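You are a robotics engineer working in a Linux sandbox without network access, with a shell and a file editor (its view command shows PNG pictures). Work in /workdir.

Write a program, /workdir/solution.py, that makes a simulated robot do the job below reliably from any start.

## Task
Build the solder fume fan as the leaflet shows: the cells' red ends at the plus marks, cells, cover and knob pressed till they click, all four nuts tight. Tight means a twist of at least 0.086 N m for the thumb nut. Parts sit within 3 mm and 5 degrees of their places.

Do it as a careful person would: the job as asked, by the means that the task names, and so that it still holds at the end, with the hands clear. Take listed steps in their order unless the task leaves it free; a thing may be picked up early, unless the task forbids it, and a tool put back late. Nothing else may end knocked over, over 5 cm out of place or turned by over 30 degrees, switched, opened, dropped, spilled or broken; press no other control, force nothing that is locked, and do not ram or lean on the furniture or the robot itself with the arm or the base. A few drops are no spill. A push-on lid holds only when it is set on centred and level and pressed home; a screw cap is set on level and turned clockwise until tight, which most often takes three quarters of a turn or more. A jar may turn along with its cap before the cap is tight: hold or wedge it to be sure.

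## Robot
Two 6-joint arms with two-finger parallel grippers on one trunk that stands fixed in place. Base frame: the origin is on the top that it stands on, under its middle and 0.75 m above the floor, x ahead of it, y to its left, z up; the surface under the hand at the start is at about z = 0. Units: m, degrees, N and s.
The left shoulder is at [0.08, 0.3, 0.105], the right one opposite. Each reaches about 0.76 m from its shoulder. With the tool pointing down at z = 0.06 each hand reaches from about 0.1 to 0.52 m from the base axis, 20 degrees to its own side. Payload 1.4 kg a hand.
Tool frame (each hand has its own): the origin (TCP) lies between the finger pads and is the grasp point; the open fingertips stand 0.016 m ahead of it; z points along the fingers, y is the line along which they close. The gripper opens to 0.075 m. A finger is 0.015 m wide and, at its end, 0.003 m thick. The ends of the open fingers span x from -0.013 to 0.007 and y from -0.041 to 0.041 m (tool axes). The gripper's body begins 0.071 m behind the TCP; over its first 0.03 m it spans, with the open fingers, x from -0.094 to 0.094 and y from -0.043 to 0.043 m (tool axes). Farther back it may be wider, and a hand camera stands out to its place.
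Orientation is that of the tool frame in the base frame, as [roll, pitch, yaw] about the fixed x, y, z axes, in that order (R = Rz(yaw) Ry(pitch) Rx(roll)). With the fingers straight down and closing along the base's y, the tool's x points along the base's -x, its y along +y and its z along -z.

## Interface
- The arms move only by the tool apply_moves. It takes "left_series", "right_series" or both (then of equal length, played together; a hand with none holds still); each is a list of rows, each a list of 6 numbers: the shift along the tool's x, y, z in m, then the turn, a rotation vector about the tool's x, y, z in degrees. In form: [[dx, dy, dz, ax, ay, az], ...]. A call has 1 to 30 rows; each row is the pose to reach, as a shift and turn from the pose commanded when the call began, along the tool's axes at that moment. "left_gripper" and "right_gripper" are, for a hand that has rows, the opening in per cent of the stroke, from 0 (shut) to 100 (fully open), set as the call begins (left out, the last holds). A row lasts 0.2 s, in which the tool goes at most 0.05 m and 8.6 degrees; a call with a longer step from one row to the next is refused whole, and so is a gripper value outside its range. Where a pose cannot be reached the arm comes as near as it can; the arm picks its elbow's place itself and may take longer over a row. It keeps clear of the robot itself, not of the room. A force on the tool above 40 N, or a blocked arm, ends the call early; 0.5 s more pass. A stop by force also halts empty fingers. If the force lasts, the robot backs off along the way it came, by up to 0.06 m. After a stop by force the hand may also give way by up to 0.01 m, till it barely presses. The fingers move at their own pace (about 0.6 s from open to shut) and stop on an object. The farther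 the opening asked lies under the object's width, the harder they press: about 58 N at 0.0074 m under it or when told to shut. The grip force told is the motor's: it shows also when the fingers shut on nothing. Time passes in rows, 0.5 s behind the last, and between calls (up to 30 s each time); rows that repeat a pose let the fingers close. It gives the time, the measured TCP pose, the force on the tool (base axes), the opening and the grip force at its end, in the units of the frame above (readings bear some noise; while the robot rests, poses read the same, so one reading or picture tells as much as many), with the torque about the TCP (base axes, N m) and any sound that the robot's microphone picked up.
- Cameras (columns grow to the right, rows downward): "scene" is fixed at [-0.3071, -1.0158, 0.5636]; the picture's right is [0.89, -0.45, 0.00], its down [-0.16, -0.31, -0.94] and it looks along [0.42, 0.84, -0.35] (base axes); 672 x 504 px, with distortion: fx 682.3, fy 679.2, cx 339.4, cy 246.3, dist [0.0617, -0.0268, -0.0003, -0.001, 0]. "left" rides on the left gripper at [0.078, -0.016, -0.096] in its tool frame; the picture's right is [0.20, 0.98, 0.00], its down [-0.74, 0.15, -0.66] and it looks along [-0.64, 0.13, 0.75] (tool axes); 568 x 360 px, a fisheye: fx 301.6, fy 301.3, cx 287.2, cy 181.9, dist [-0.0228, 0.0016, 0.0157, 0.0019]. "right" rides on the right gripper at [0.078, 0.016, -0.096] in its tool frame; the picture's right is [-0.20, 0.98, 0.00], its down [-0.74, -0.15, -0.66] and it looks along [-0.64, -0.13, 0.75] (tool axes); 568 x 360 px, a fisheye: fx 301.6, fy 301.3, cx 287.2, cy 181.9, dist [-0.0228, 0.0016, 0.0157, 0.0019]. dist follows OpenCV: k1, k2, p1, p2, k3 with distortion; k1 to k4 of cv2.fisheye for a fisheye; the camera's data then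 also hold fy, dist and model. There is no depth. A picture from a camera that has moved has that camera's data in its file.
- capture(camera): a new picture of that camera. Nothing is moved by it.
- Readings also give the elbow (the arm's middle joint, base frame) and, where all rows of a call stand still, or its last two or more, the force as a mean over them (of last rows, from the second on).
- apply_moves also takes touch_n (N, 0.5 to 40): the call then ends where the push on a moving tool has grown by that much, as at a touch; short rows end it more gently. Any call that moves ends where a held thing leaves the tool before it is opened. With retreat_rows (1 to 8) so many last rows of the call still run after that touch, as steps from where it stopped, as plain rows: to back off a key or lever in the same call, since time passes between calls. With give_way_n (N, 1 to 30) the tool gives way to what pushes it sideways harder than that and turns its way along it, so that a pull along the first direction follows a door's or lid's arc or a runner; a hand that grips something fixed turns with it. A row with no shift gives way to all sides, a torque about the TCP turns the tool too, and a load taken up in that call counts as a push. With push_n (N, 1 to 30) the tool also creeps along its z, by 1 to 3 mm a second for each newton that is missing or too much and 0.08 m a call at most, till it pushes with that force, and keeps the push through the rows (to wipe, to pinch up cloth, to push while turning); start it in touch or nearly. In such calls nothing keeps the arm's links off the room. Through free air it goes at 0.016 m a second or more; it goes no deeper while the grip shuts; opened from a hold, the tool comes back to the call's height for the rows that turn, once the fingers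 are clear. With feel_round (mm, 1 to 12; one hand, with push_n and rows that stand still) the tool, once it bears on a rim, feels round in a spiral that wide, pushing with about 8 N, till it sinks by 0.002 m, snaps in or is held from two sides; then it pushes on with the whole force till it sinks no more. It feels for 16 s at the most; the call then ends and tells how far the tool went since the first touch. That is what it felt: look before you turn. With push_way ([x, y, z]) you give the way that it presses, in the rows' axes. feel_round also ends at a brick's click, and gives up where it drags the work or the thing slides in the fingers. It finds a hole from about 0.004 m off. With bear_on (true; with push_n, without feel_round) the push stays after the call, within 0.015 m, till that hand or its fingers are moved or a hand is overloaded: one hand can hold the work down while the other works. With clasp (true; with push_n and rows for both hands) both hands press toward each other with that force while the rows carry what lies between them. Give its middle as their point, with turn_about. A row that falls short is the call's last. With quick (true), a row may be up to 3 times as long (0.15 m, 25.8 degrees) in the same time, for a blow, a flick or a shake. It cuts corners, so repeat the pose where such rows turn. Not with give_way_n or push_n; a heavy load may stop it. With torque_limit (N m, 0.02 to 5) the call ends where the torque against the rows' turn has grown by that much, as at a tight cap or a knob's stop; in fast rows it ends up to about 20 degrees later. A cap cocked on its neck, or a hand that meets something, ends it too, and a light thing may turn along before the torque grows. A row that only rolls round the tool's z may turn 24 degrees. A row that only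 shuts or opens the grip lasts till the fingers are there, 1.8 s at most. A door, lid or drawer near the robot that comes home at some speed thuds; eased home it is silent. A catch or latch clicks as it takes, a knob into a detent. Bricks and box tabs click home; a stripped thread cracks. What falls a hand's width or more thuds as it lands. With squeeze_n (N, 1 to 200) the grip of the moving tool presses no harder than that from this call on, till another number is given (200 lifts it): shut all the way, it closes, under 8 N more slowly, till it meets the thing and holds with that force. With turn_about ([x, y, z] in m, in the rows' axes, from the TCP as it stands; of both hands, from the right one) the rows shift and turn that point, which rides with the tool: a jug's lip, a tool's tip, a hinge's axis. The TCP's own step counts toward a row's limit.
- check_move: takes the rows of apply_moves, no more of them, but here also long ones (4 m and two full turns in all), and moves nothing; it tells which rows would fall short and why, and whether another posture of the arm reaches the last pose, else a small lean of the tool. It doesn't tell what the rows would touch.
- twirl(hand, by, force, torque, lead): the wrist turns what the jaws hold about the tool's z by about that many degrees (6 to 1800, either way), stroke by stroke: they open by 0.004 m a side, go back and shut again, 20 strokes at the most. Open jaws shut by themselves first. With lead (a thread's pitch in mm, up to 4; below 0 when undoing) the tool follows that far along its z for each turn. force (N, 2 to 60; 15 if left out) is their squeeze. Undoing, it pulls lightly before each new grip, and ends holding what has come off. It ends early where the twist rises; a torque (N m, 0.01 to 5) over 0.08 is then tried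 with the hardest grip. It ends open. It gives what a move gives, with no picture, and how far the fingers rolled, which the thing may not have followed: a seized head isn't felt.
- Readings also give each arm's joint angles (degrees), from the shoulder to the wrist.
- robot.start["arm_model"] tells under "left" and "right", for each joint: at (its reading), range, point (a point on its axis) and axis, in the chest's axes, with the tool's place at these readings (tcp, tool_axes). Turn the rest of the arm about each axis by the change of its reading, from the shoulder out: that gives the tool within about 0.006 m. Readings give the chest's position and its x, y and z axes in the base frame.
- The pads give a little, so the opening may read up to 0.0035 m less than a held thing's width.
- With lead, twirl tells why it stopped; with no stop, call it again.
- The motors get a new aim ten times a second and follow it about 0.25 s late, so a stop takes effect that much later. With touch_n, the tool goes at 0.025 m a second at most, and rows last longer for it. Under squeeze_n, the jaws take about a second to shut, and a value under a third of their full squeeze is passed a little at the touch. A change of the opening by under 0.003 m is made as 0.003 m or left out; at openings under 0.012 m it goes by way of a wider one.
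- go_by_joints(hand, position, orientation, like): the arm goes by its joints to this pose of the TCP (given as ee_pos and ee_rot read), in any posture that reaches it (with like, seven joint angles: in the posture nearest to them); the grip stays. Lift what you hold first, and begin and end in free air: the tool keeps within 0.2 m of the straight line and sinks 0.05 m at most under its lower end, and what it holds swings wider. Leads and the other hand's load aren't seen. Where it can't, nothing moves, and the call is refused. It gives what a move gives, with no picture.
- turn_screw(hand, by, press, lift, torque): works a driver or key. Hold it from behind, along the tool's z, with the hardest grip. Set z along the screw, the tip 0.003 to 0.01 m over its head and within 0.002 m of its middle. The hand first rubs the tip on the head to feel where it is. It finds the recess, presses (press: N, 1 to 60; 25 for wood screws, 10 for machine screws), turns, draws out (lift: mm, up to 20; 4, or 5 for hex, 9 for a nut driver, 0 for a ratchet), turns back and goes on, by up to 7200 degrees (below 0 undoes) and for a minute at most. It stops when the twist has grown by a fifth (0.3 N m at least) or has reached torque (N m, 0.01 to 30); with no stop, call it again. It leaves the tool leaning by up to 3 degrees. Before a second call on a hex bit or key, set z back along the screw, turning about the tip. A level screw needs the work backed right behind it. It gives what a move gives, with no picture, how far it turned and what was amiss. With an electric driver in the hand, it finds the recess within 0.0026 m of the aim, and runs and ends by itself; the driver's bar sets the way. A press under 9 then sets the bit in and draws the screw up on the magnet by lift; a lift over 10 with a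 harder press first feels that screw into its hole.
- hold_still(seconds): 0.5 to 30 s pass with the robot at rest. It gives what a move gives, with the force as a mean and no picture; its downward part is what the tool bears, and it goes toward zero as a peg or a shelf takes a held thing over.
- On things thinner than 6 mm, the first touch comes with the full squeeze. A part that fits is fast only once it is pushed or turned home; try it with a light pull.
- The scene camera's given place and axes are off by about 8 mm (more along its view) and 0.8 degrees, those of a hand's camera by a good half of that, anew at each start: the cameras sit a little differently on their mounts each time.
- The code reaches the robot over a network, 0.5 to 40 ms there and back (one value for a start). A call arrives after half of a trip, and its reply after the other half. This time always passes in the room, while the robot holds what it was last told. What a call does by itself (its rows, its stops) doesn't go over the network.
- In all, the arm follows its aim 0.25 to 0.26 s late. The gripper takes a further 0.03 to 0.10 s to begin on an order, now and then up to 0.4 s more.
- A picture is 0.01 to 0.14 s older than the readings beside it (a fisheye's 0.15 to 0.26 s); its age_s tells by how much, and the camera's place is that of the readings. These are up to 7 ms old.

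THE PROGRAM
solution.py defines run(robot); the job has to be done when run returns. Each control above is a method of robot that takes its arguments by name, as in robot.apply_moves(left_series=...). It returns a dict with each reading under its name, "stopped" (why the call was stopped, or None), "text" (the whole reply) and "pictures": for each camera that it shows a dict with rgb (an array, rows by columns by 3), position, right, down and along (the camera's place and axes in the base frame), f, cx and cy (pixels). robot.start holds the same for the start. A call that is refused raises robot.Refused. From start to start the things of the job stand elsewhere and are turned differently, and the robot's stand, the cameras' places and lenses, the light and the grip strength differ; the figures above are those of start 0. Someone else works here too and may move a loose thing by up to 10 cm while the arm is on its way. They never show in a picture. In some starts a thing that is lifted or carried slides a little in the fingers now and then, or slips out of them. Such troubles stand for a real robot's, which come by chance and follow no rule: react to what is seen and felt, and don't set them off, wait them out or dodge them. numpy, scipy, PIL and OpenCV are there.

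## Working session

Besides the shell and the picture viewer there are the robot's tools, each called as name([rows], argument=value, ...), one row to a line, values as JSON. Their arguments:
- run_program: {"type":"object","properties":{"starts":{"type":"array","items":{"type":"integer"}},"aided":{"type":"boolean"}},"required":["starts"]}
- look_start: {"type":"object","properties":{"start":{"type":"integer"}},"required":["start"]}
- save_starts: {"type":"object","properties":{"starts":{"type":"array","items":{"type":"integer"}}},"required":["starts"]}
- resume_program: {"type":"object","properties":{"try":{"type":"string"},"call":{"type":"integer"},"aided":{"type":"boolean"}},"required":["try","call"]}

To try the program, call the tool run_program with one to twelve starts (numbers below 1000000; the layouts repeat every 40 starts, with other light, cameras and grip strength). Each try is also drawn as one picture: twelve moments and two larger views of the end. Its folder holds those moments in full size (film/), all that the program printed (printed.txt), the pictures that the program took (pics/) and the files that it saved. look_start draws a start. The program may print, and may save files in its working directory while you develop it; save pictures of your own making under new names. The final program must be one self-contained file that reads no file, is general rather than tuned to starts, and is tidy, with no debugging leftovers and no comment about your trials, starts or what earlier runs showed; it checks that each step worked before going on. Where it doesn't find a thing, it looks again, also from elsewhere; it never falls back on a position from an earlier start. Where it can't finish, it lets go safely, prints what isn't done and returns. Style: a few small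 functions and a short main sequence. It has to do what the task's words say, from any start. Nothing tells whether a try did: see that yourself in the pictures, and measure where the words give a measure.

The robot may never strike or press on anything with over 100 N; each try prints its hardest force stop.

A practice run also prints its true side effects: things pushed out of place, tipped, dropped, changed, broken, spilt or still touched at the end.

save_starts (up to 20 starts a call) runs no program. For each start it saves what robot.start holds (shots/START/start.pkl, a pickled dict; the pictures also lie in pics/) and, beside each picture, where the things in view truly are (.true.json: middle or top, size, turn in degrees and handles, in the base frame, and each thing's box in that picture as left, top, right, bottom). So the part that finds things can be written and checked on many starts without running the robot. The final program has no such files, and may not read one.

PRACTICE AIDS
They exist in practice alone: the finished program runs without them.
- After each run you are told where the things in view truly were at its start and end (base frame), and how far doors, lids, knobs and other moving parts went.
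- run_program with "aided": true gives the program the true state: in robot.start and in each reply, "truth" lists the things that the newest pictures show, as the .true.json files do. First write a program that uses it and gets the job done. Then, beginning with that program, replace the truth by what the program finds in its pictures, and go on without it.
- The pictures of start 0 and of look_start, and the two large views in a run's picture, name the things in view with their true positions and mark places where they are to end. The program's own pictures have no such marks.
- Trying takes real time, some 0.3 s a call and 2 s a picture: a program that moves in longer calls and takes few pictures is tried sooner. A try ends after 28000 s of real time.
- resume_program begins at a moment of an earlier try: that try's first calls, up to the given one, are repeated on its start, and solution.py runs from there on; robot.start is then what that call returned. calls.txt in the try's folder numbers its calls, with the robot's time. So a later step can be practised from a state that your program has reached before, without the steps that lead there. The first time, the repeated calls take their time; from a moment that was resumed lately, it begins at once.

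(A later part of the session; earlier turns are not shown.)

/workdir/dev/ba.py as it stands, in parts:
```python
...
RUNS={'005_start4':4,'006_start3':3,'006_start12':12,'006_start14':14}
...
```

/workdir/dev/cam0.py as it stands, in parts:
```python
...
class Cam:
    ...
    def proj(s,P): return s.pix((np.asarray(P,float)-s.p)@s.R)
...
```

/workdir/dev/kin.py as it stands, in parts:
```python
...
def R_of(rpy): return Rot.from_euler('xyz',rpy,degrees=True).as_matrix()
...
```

```bash
cd /workdir/dev; cat > reg.py <<'E'
from ba import *
from scipy.optimize import least_squares
np.set_printoptions(linewidth=200,suppress=True,precision=2)
W,cams=pickle.load(open('/workdir/tmp/ba1.pkl','rb'))
def mount(side):
    s=1 if side=='left' else -1
    M=np.array([[s*.202,.979,0],[-.738,s*.152,-.657],[-.643,s*.133,.754]]).T; U,_,V=np.linalg.svd(M)
    return np.array([.0783,-s*.016,-.0956]),U@V
def chain(side,q):
    s=1 if side=='left' else -1; P=[];A=[]
    p=SH[side];P.append(p);A.append(-s*UP)
    R=rz(-s*q[0]);p=p+R@[.02,0,0];P.append(p);A.append(R[:,1])
    R=R@ry(q[1]);p=p+R@[0,0,L2];P.append(p);A.append(R[:,1])
    R=R@ry(q[2]-90);p=p+R@[.245,0,.06];P.append(p);A.append(R[:,1])
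    R=R@ry(q[3]-90);p=p+R@[0,0,-.074];P.append(p);A.append(s*R[:,0])
    R=R@rx(s*(q[4]-90));P.append(p);A.append(s*R[:,2])
    R=R@rz(s*q[5])@FLIP
    return np.array(P),np.array(A),p+R@[.044,0,.1663],R
def grav(side,q):
    P,A,p,R=chain(side,q)
    ms=[(1.2,(P[1]+P[2])/2,1),(0.9,(P[2]+P[3])/2,2),(0.45,P[3]*.5+P[4]*.5,3),(0.4,P[4],4),(0.7,P[4]+R[:,2]*.07,5)]
    return np.array([sum(np.cross(c-P[j],[0,0,-9.81*m])@A[j] for m,c,k in ms if k>=j) for j in range(6)])
if __name__=='__main__':
  for run in RUNS:
    for side in ('left','right'):
        cs=[c for c in cams if c.run==run and c.l['side']==side and c.q>.3]
        if len(cs)<15: continue
        mp,mR=mount(side); prev=None;dq=np.zeros(6)
        for c in cs:
            R=c.R0@mR.T; c.qq=ik(side,c.p0-R@mp,R); c.g=grav(side,c.qq)
            if prev is not None: dq=np.clip(dq+(c.qq-prev)/.3,-1,1)
            c.dq=dq; prev=c.qq
        def res(x,raw=False):
            out=[]
            for c in cs:
                q=c.qq+x[:6]+x[12:18]*c.g+x[18:24]*c.dq+x[30:36]*(c.qq-[50,25,80,75,90,0])/50
                p,R=fk(side,q); B=Rot.from_rotvec(np.radians(x[24:27])).as_matrix(); p=SH[side]+B@(p-SH[side])+x[27:30]*1e-3;R=B@R
                cp=p+R@(mp+x[6:9]*1e-3); cR=R@Rot.from_rotvec(np.radians(x[9:12])).as_matrix()@mR
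                e=np.r_[c.p+[0,0,.0022]-cp,Rot.from_matrix(c.R@cR.T).as_rotvec()]
                e[:3]+=np.cross(e[3:],p-cp)
                out.append(np.r_[e[:3]*1e3,np.degrees(e[3:])])
            out=np.array(out)
            return out if raw else (out/[.3,.3,.3,.1,.1,.1]).ravel()
        for name,act_ in (('off+mount',[0,1]),('+sag',[0,1,2]),('+lash',[0,1,2,3]),('+base',[0,1,2,3,4]),('+gain',[0,1,2,3,5]),('all',[0,1,2,3,4,5])):
            idx=np.concatenate([np.arange(6)+6*k for k in act_])
            def f(y):
                x=np.zeros(36);x[idx]=y;return np.r_[res(x),y/3]
            y=least_squares(f,np.zeros(len(idx)),loss='soft_l1').x; x=np.zeros(36);x[idx]=y
            r=res(x,True); print(run,side,name,np.median(abs(r),0)*1.48, y if name in('+lash','all') else '')
E
OMP_NUM_THREADS=1 python3 reg.py
```

```text
005_start4 right off+mount [0.9  0.8  2.42 0.18 0.11 0.09] 
005_start4 right +sag [0.86 0.77 0.58 0.12 0.16 0.09] 
005_start4 right +lash [0.59 0.68 0.65 0.21 0.2  0.03] [ 1.66 -2.83  1.06 -1.65  1.95  4.65 -5.55  1.04  6.77  0.13  0.36  0.16 -0.    0.21  0.04 -0.27  0.03  0.   -0.12 -0.13 -0.    0.01 -0.13 -0.02]
005_start4 right +base [0.24 0.19 0.13 0.04 0.04 0.05] 
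005_start4 right +gain [0.35 0.33 0.61 0.17 0.13 0.08] 
005_start4 right all [0.19 0.17 0.15 0.05 0.03 0.05] [ 0.16  0.45 -0.59 -1.66  1.25  3.92 -5.09  1.07  3.02  0.02  0.42 -0.44  0.   -0.    0.15  0.46 -0.07 -0.   -0.1  -0.02 -0.02 -0.02  0.05 -0.01 -0.05 -0.93  0.16 -7.24 -0.17 -2.57  0.11  0.33  0.03
 -0.13  0.18 -0.03]
006_start3 left off+mount [0.36 0.83 1.74 0.17 0.15 0.13] 
006_start3 left +sag [0.54 0.68 0.67 0.08 0.13 0.14] 
006_start3 left +lash [0.59 0.64 0.64 0.09 0.11 0.09] [ 0.05 -1.44  5.02 -1.36 -0.32  3.55 -4.46 -0.22  1.74 -0.19 -0.24 -1.55  0.    0.12 -0.75  1.54  1.74  0.   -0.03 -0.01  0.01 -0.02  0.06 -0.02]
006_start3 left +base [0.3  0.26 0.11 0.04 0.03 0.07] 
006_start3 left +gain [0.39 0.58 0.57 0.12 0.12 0.1 ] 
006_start3 left all [0.33 0.28 0.12 0.03 0.02 0.06] [-0.2   1.03 -0.54 -1.41 -0.82  3.65 -6.48 -0.49  4.52 -0.4   0.04 -0.98  0.    0.    0.18  0.91  0.48 -0.   -0.09 -0.    0.01  0.02  0.   -0.04 -0.15 -1.04  0.2  -5.77  3.33  2.62  0.1   0.35  0.06
  0.14 -0.57  0.06]
006_start3 right off+mount [0.74 0.76 0.7  0.29 0.09 0.12] 
006_start3 right +sag [0.88 0.64 0.47 0.27 0.08 0.12] 
006_start3 right +lash [0.59 0.59 0.44 0.24 0.07 0.08] [ 0.86 -1.09  0.52 -1.37  1.05  0.23 -4.18 -0.08 -2.51 -0.09  0.46 -0.25 -0.    0.04  0.08  0.53  1.97  0.   -0.05  0.14  0.07 -0.    0.02 -0.  ]
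006_start3 right +base [0.27 0.27 0.28 0.14 0.04 0.07] 
006_start3 right +gain [0.66 0.49 0.42 0.14 0.07 0.07] 
006_start3 right all [0.23 0.25 0.29 0.13 0.04 0.07] [ 0.04 -1.5   1.25 -1.52  0.47 -0.03 -3.51 -0.07 -2.9   0.04  0.45 -0.71 -0.    0.21 -0.18  1.01  0.59 -0.   -0.05 -0.02  0.    0.01 -0.01 -0.02  0.03 -0.58  0.04 -3.55 -0.06  0.75 -0.11 -1.01  0.12
  0.04 -0.22  0.06]
006_start12 left off+mount [0.73 0.64 0.45 0.12 0.08 0.13] 
006_start12 left +sag [0.55 0.59 0.32 0.08 0.04 0.14] 
006_start12 left +lash [0.32 0.26 0.3  0.09 0.04 0.05] [ 0.82  0.3  -1.56  0.19  2.53 -1.97 -1.35  1.37  1.02 -0.29 -0.31 -0.91  0.    0.03  0.24  0.49  1.07 -0.   -0.13 -0.01  0.02 -0.01 -0.01 -0.03]
006_start12 left +base [0.21 0.29 0.11 0.06 0.04 0.05] 
006_start12 left +gain [0.22 0.19 0.41 0.08 0.03 0.06] 
006_start12 left all [0.19 0.3  0.09 0.04 0.05 0.04] [ 0.37 -0.28 -0.55 -0.12  2.27 -2.1  -1.36  1.55  1.41 -0.25 -0.19 -0.96  0.    0.11  0.14  0.94  0.43  0.   -0.11 -0.02  0.01 -0.    0.   -0.03  0.04 -0.49 -0.37  1.18 -0.55  1.38 -0.01 -0.38  0.13
  0.42 -0.41  0.03]
006_start12 right off+mount [0.49 0.52 1.   0.52 0.12 0.16] 
006_start12 right +sag [0.4  0.54 0.78 0.46 0.12 0.15] 
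006_start12 right +lash [0.44 0.32 0.61 0.28 0.14 0.1 ] [ 1.22 -0.92  1.43 -0.71  2.82  5.49 -3.32  1.36  0.31  0.26  0.18 -0.5   0.    0.04 -0.08  0.79  1.48  0.   -0.06  0.18  0.02 -0.03  0.04 -0.  ]
006_start12 right +base [0.3  0.2  0.23 0.09 0.04 0.06] 
006_start12 right +gain [0.57 0.19 0.6  0.25 0.17 0.09] 
006_start12 right all [0.3  0.19 0.23 0.08 0.04 0.07] [ 0.27  0.2   0.75 -0.79  1.86  5.21 -2.58  1.27 -0.27  0.39  0.15 -0.84 -0.    0.1  -0.09  0.98  0.39 -0.   -0.08 -0.02  0.   -0.01 -0.   -0.    0.29 -1.23  0.27 -2.26 -1.87  0.06  0.   -0.33  0.
  0.   -0.31  0.04]
006_start14 left off+mount [1.27 1.89 1.59 0.24 0.14 0.14] 
006_start14 left +sag [1.16 2.13 0.76 0.34 0.1  0.13] 
006_start14 left +lash [1.13 1.84 0.68 0.36 0.1  0.07] [-1.3   2.51 -4.04  3.84 -0.35 -2.08 -3.76  1.61 -1.46 -0.28 -0.1  -0.1   0.   -0.08  0.46  0.33 -0.89  0.   -0.06 -0.02  0.03  0.   -0.14 -0.01]
006_start14 left +base [0.26 0.21 0.17 0.06 0.05 0.06] 
006_start14 left +gain [0.63 2.39 0.56 0.3  0.09 0.07] 
006_start14 left all [0.25 0.21 0.15 0.07 0.06 0.05] [ 0.11  1.96 -1.79  3.76 -0.92 -0.52 -0.02  0.12 -0.49 -0.16  0.06 -0.03 -0.   -0.11  0.35  1.06  0.53 -0.   -0.09 -0.01  0.   -0.02  0.   -0.02 -0.05 -0.97 -0.11 16.24  4.65 -1.08  0.06  1.02  0.04
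  0.13 -0.61 -0.  ]
006_start14 right off+mount [2.18 7.61 3.23 0.39 0.25 0.16] 
006_start14 right +sag [1.18 7.07 2.26 0.3  0.17 0.16] 
006_start14 right +lash [0.82 7.94 1.51 0.31 0.11 0.07] [ -2.83   5.41 -10.71   5.16   1.37  -0.95  -9.48   0.64  15.25   0.4   -0.18  -4.39   0.    -0.33   1.47   0.86  -3.22  -0.    -0.12   0.07  -0.16   0.02  -0.21   0.03]
006_start14 right +base [0.24 0.26 0.23 0.11 0.03 0.05] 
006_start14 right +gain [1.42 5.49 1.46 0.41 0.16 0.36] 
006_start14 right all [0.27 0.27 0.27 0.11 0.03 0.06] [ 0.09 -0.86  1.85  4.33  0.48  0.62 -9.42  0.81  9.91  0.51 -0.63 -2.96 -0.    0.18 -0.13  1.25  0.29  0.   -0.07 -0.01  0.02  0.01 -0.01 -0.01 -0.15 -1.3   0.09 23.23  1.7  -3.12 -0.02 -0.99 -0.06
 -0.09 -0.46  0.01]
```

```bash
cd /workdir/dev; cat > t.py <<'E'
from ba import *
np.set_printoptions(linewidth=200,suppress=True,precision=4)
for side in ('left','right'):
    A=[];ims=[]
    for s in range(40):
        d=pickle.load(open(f'../shots/{s}/start.pkl','rb')); c=Cam(d['pictures'][side]); m=d['arm_model'][side]
        R=np.array(m['tool_axes']).T; p=np.array(m['tcp'])+[0,0,.105]
        R2=R_of(d[side+'_ee_rot']);p2=np.array(d[side+'_ee_pos'])
        A.append(np.r_[R.T@(c.p-p),Rot.from_matrix(R.T@c.R).as_euler('xyz',degrees=True),R2.T@(c.p-p2),c.f,c.c,c.k[0]])
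        ims.append(c.rgb)
    A=np.array(A);print(A.mean(0));print(A.std(0))
E
python3 t.py; python3 - <<'E'
import pickle,cv2,numpy as np
ims=[]
for s in range(40):
    d=pickle.load(open(f'/workdir/shots/{s}/start.pkl','rb'))
    ims.append(d['pictures']['right']['rgb'][::-1,::-1,::-1])
a=np.mean(ims,0)
L=pickle.load(open('/workdir/runs/006_start12/log.pkl','rb'))
b=L[86]['pic']['rgb'][::-1,::-1,::-1]
f=lambda im:cv2.resize((255*np.clip(im[:260]/160.,0,1)**.55).astype(np.uint8),None,fx=2.5,fy=2.5,interpolation=cv2.INTER_CUBIC)
cv2.imwrite('/workdir/tmp/a.png',np.vstack([f(a),f(b)]))
E
```

```text
[  0.0782  -0.0163  -0.096  -41.0466   0.0128  78.2907   0.0782  -0.0163  -0.096  301.6    301.3    287.2    181.9     -0.0228]
[0.0009 0.0009 0.0001 0.0529 0.0438 0.0536 0.0009 0.001  0.0002 0.     0.     0.     0.     0.    ]
[  0.0782   0.0163  -0.0955 -41.0365   0.0122 101.7029   0.0782   0.0162  -0.0955 301.6    301.3    287.2    181.9     -0.0228]
[0.0004 0.0004 0.0002 0.0462 0.0508 0.0535 0.0004 0.0004 0.0002 0.     0.     0.     0.     0.    ]
```

View /workdir/tmp/a.png

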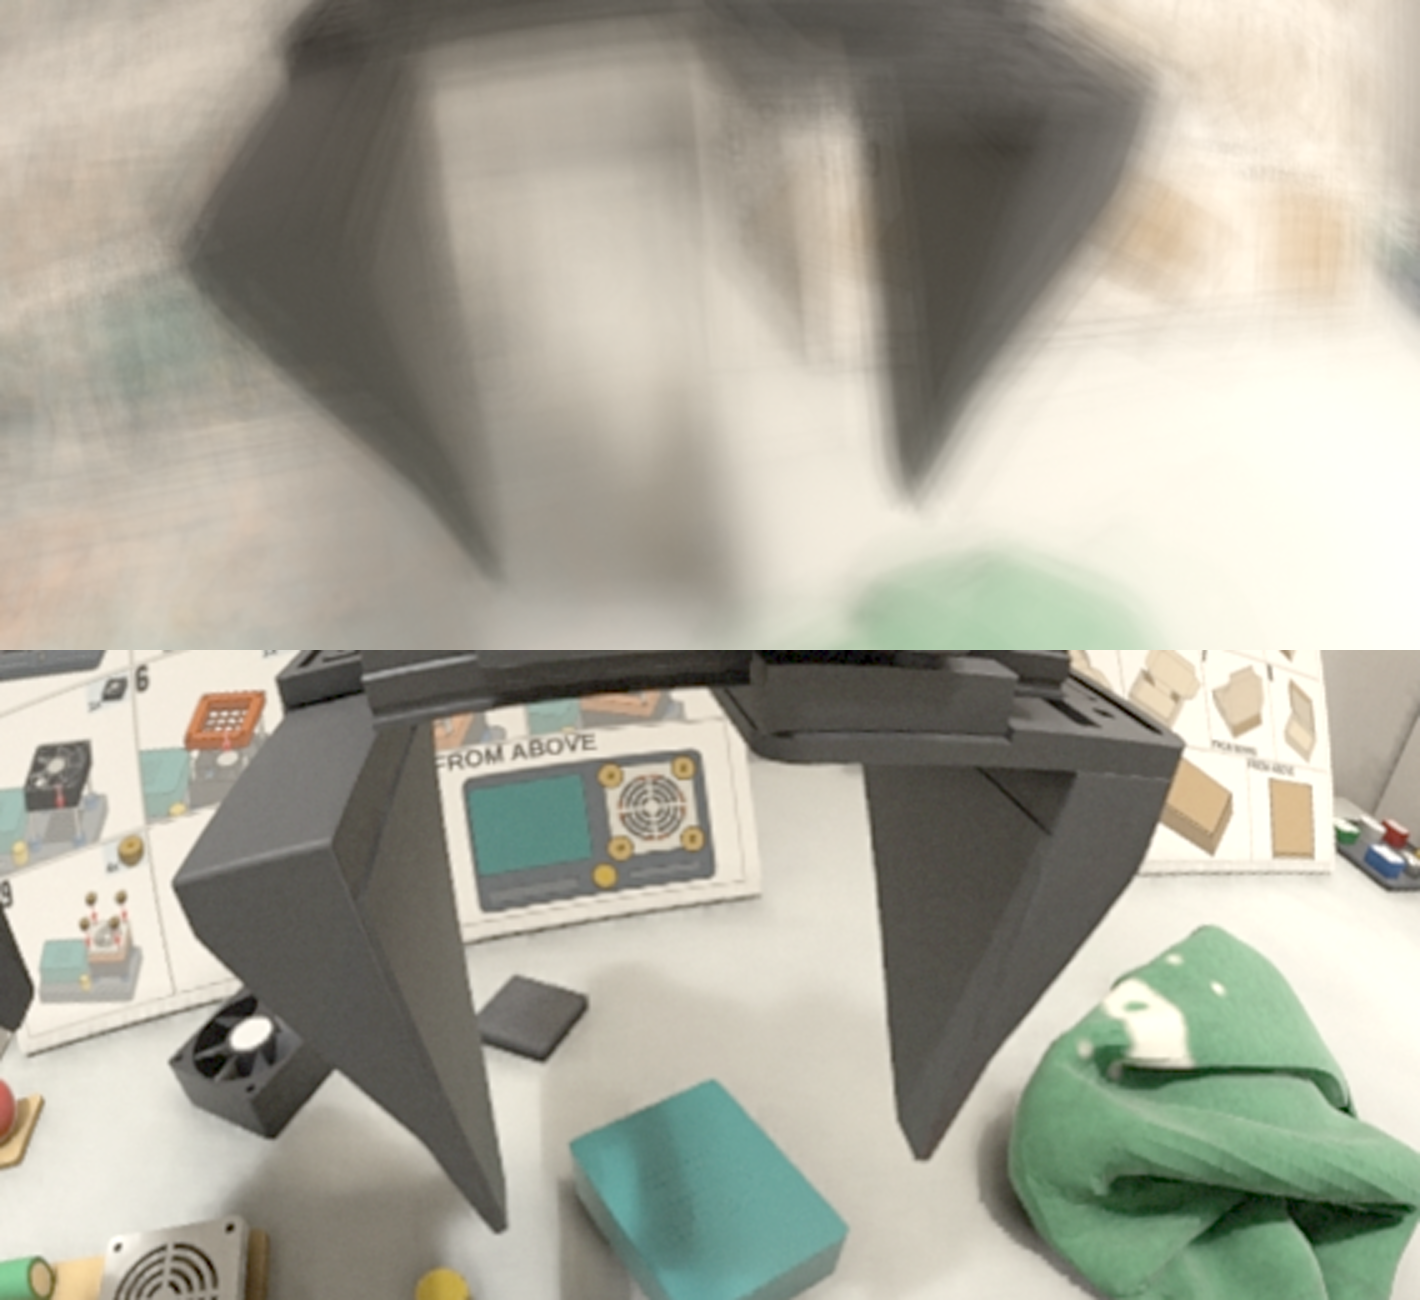

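```bash
cd /workdir/dev; cat > t.py <<'E'
from reg import *
for run in list(RUNS)[1:]:
    L=pickle.load(open(f'/workdir/runs/{run}/log.pkl','rb'))
    for side in ('left','right'):
        A=np.array([np.r_[1e3*l['R'].T@(Cam(l['pic']).p-l['p']),Rot.from_matrix(l['R'].T@Cam(l['pic']).R).as_euler('xyz',degrees=True)] for l in L if l['side']==side])
        print(run,side,A.mean(0),A.std(0))
print(A[-10:])
for run in list(RUNS)[1:]:
    for side in ('left','right'):
      for src in (0,1):
        cs=[c for c in cams if c.run==run and c.l['side']==side and c.q>.3]
        mp,mR=mount(side); prev=None;dq=np.zeros(6)
        for c in cs:
            R=c.R0@mR.T; c.qq=ik(side,c.p0-R@mp,R) if src==0 else ik(side,c.l['p'],c.l['R']); c.g=grav(side,c.qq)
            if prev is not None: dq=np.clip(dq+(c.qq-prev)/.15,-1,1)
            c.dq=dq; prev=c.qq
        def res(x,raw=False):
            out=[]
            for c in cs:
                q=c.qq+x[:6]+x[12:18]*c.g+x[18:24]*c.dq+x[30:36]*(c.qq-[50,25,80,75,90,0])/50
                p,R=fk(side,q); B=Rot.from_rotvec(np.radians(x[24:27])).as_matrix(); p=SH[side]+B@(p-SH[side])+x[27:30]*1e-3;R=B@R
                cp=p+R@(mp+x[6:9]*1e-3); cR=R@Rot.from_rotvec(np.radians(x[9:12])).as_matrix()@mR
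                e=np.r_[c.p+[0,0,.0022]-cp,Rot.from_matrix(c.R@cR.T).as_rotvec()]
                e[:3]+=np.cross(e[3:],p-cp)
                out.append(np.r_[e[:3]*1e3,np.degrees(e[3:])])
            out=np.array(out)
            return out if raw else (out/[.3,.3,.3,.1,.1,.1]).ravel()
        sg=np.r_[[3]*6,[5]*3,[.5]*3,[1]*6,[.2]*6,[1]*3,[15]*3,[.5]*6]
        x=least_squares(lambda x:np.r_[res(x),x/sg],np.zeros(36),loss='soft_l1').x
        print(run,side,src,np.median(abs(res(x,True)),0)*1.48,x[6:9],x[18:24])
E
OMP_NUM_THREADS=1 python3 t.py
```

```text
006_start3 left [ 77.24 -15.71 -96.01 -41.07   0.09  78.24] [0.58 0.48 0.26 0.06 0.04 0.03]
006_start3 right [ 78.38  16.55 -95.45 -41.11   0.01 101.65] [0.46 0.39 0.18 0.06 0.08 0.03]
006_start12 left [ 78.82 -17.16 -95.84 -41.08  -0.01  78.32] [0.5  0.31 0.26 0.03 0.03 0.03]
006_start12 right [ 77.95  16.02 -95.43 -41.05  -0.02 101.72] [0.22 0.34 0.18 0.03 0.03 0.03]
006_start14 left [ 78.74 -16.96 -95.98 -41.05  -0.03  78.4 ] [0.42 0.29 0.27 0.04 0.04 0.03]
006_start14 right [ 78.03  16.12 -95.62 -41.02  -0.02 101.81] [0.2  0.34 0.17 0.04 0.04 0.03]
[[ 78.15  16.67 -95.39 -41.08  -0.07 101.79]
 [ 78.01  16.71 -95.39 -41.07  -0.05 101.86]
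 [ 78.11  16.71 -95.39 -41.07  -0.06 101.84]
 [ 78.17  16.64 -95.39 -41.06  -0.03 101.8 ]
 [ 78.08  16.54 -95.59 -41.06  -0.03 101.78]
 [ 78.08  16.74 -95.69 -41.03  -0.09 101.84]
 [ 77.98  16.54 -95.89 -41.05  -0.07 101.8 ]
 [ 78.07  16.63 -95.69 -41.05  -0.07 101.79]
 [ 77.94  16.77 -95.69 -41.05  -0.08 101.85]
 [ 77.94  16.67 -95.79 -41.04  -0.08 101.84]]
006_start3 left 0 [0.29 0.21 0.13 0.03 0.03 0.05] [-6.39  1.22  4.68] [-0.1   0.    0.01  0.02 -0.   -0.03]
006_start3 left 1 [0.26 0.21 0.14 0.05 0.03 0.06] [-6.35  1.11  3.94] [-0.1   0.    0.01  0.01 -0.01 -0.03]
006_start3 right 0 [0.25 0.26 0.28 0.13 0.04 0.05] [-3.71  1.25 -2.77] [-0.06 -0.02  0.    0.01 -0.01 -0.01]
006_start3 right 1 [0.24 0.31 0.29 0.13 0.05 0.07] [-3.63  1.54 -4.01] [-0.06 -0.02 -0.    0.   -0.02 -0.01]
006_start12 left 0 [0.17 0.21 0.08 0.04 0.05 0.03] [-1.22  3.49  1.38] [-0.11 -0.02  0.01 -0.   -0.   -0.02]
006_start12 left 1 [0.22 0.15 0.15 0.06 0.07 0.05] [-1.32  3.24  0.58] [-0.11 -0.01  0.02 -0.   -0.01 -0.03]
006_start12 right 0 [0.27 0.18 0.22 0.08 0.04 0.05] [-2.88  3.   -0.25] [-0.09 -0.02  0.   -0.   -0.01  0.  ]
006_start12 right 1 [0.22 0.17 0.12 0.08 0.03 0.06] [-2.92  3.   -1.18] [-0.08 -0.03 -0.    0.   -0.01  0.01]
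006_start14 left 0 [0.24 0.2  0.17 0.06 0.05 0.06] [-0.05  0.12 -0.8 ] [-0.1  -0.01  0.   -0.02  0.   -0.02]
006_start14 left 1 [0.27 0.19 0.21 0.07 0.05 0.06] [-0.16 -0.22 -1.7 ] [-0.1  -0.01  0.01 -0.02 -0.02 -0.02]
006_start14 right 0 [0.26 0.28 0.23 0.11 0.03 0.05] [-10.42   6.31   9.99] [-0.08 -0.01  0.01  0.01 -0.01 -0.  ]
006_start14 right 1 [0.18 0.3  0.25 0.09 0.06 0.06] [-10.34   6.25   8.98] [-0.08 -0.03  0.    0.01 -0.01 -0.01]
```

```bash
cd /workdir/dev; cat > t.py <<'E'
from ba import *
ims=[]
for s in (3,6,7,9,10,12,13,14,15,18,22,23,27,30,33,35,37,39):
    d=pickle.load(open(f'../shots/{s}/start.pkl','rb')); c=Cam(d['pictures']['scene'])
    k=500
    Y,X=np.meshgrid(np.arange(.45,-.45,-1/k),np.arange(.65,-.1,-1/k))
    uv=c.proj(np.stack([X,Y,0*X],-1)).astype(np.float32)
    im=cv2.remap(c.rgb[:,:,::-1],uv[...,0],uv[...,1],cv2.INTER_CUBIC); im=(255*np.clip(im/220.,0,1)**0.7).astype(np.uint8)
    for x in np.arange(0,.61,.1):
        for y in np.arange(-.4,.41,.1): cv2.circle(im,(int((.45-y)*k),int((.65-x)*k)),1,(255,0,255),-1)
    cv2.putText(im,str(s),(5,20),0,.6,(0,255,255),2); ims.append(im)
ims=ims[:16]
cv2.imwrite('../tmp/a.png',np.vstack([np.hstack(ims[i*4:i*4+4]) for i in range(4)]))
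E
python3 t.py
```

```text
(no output)
```

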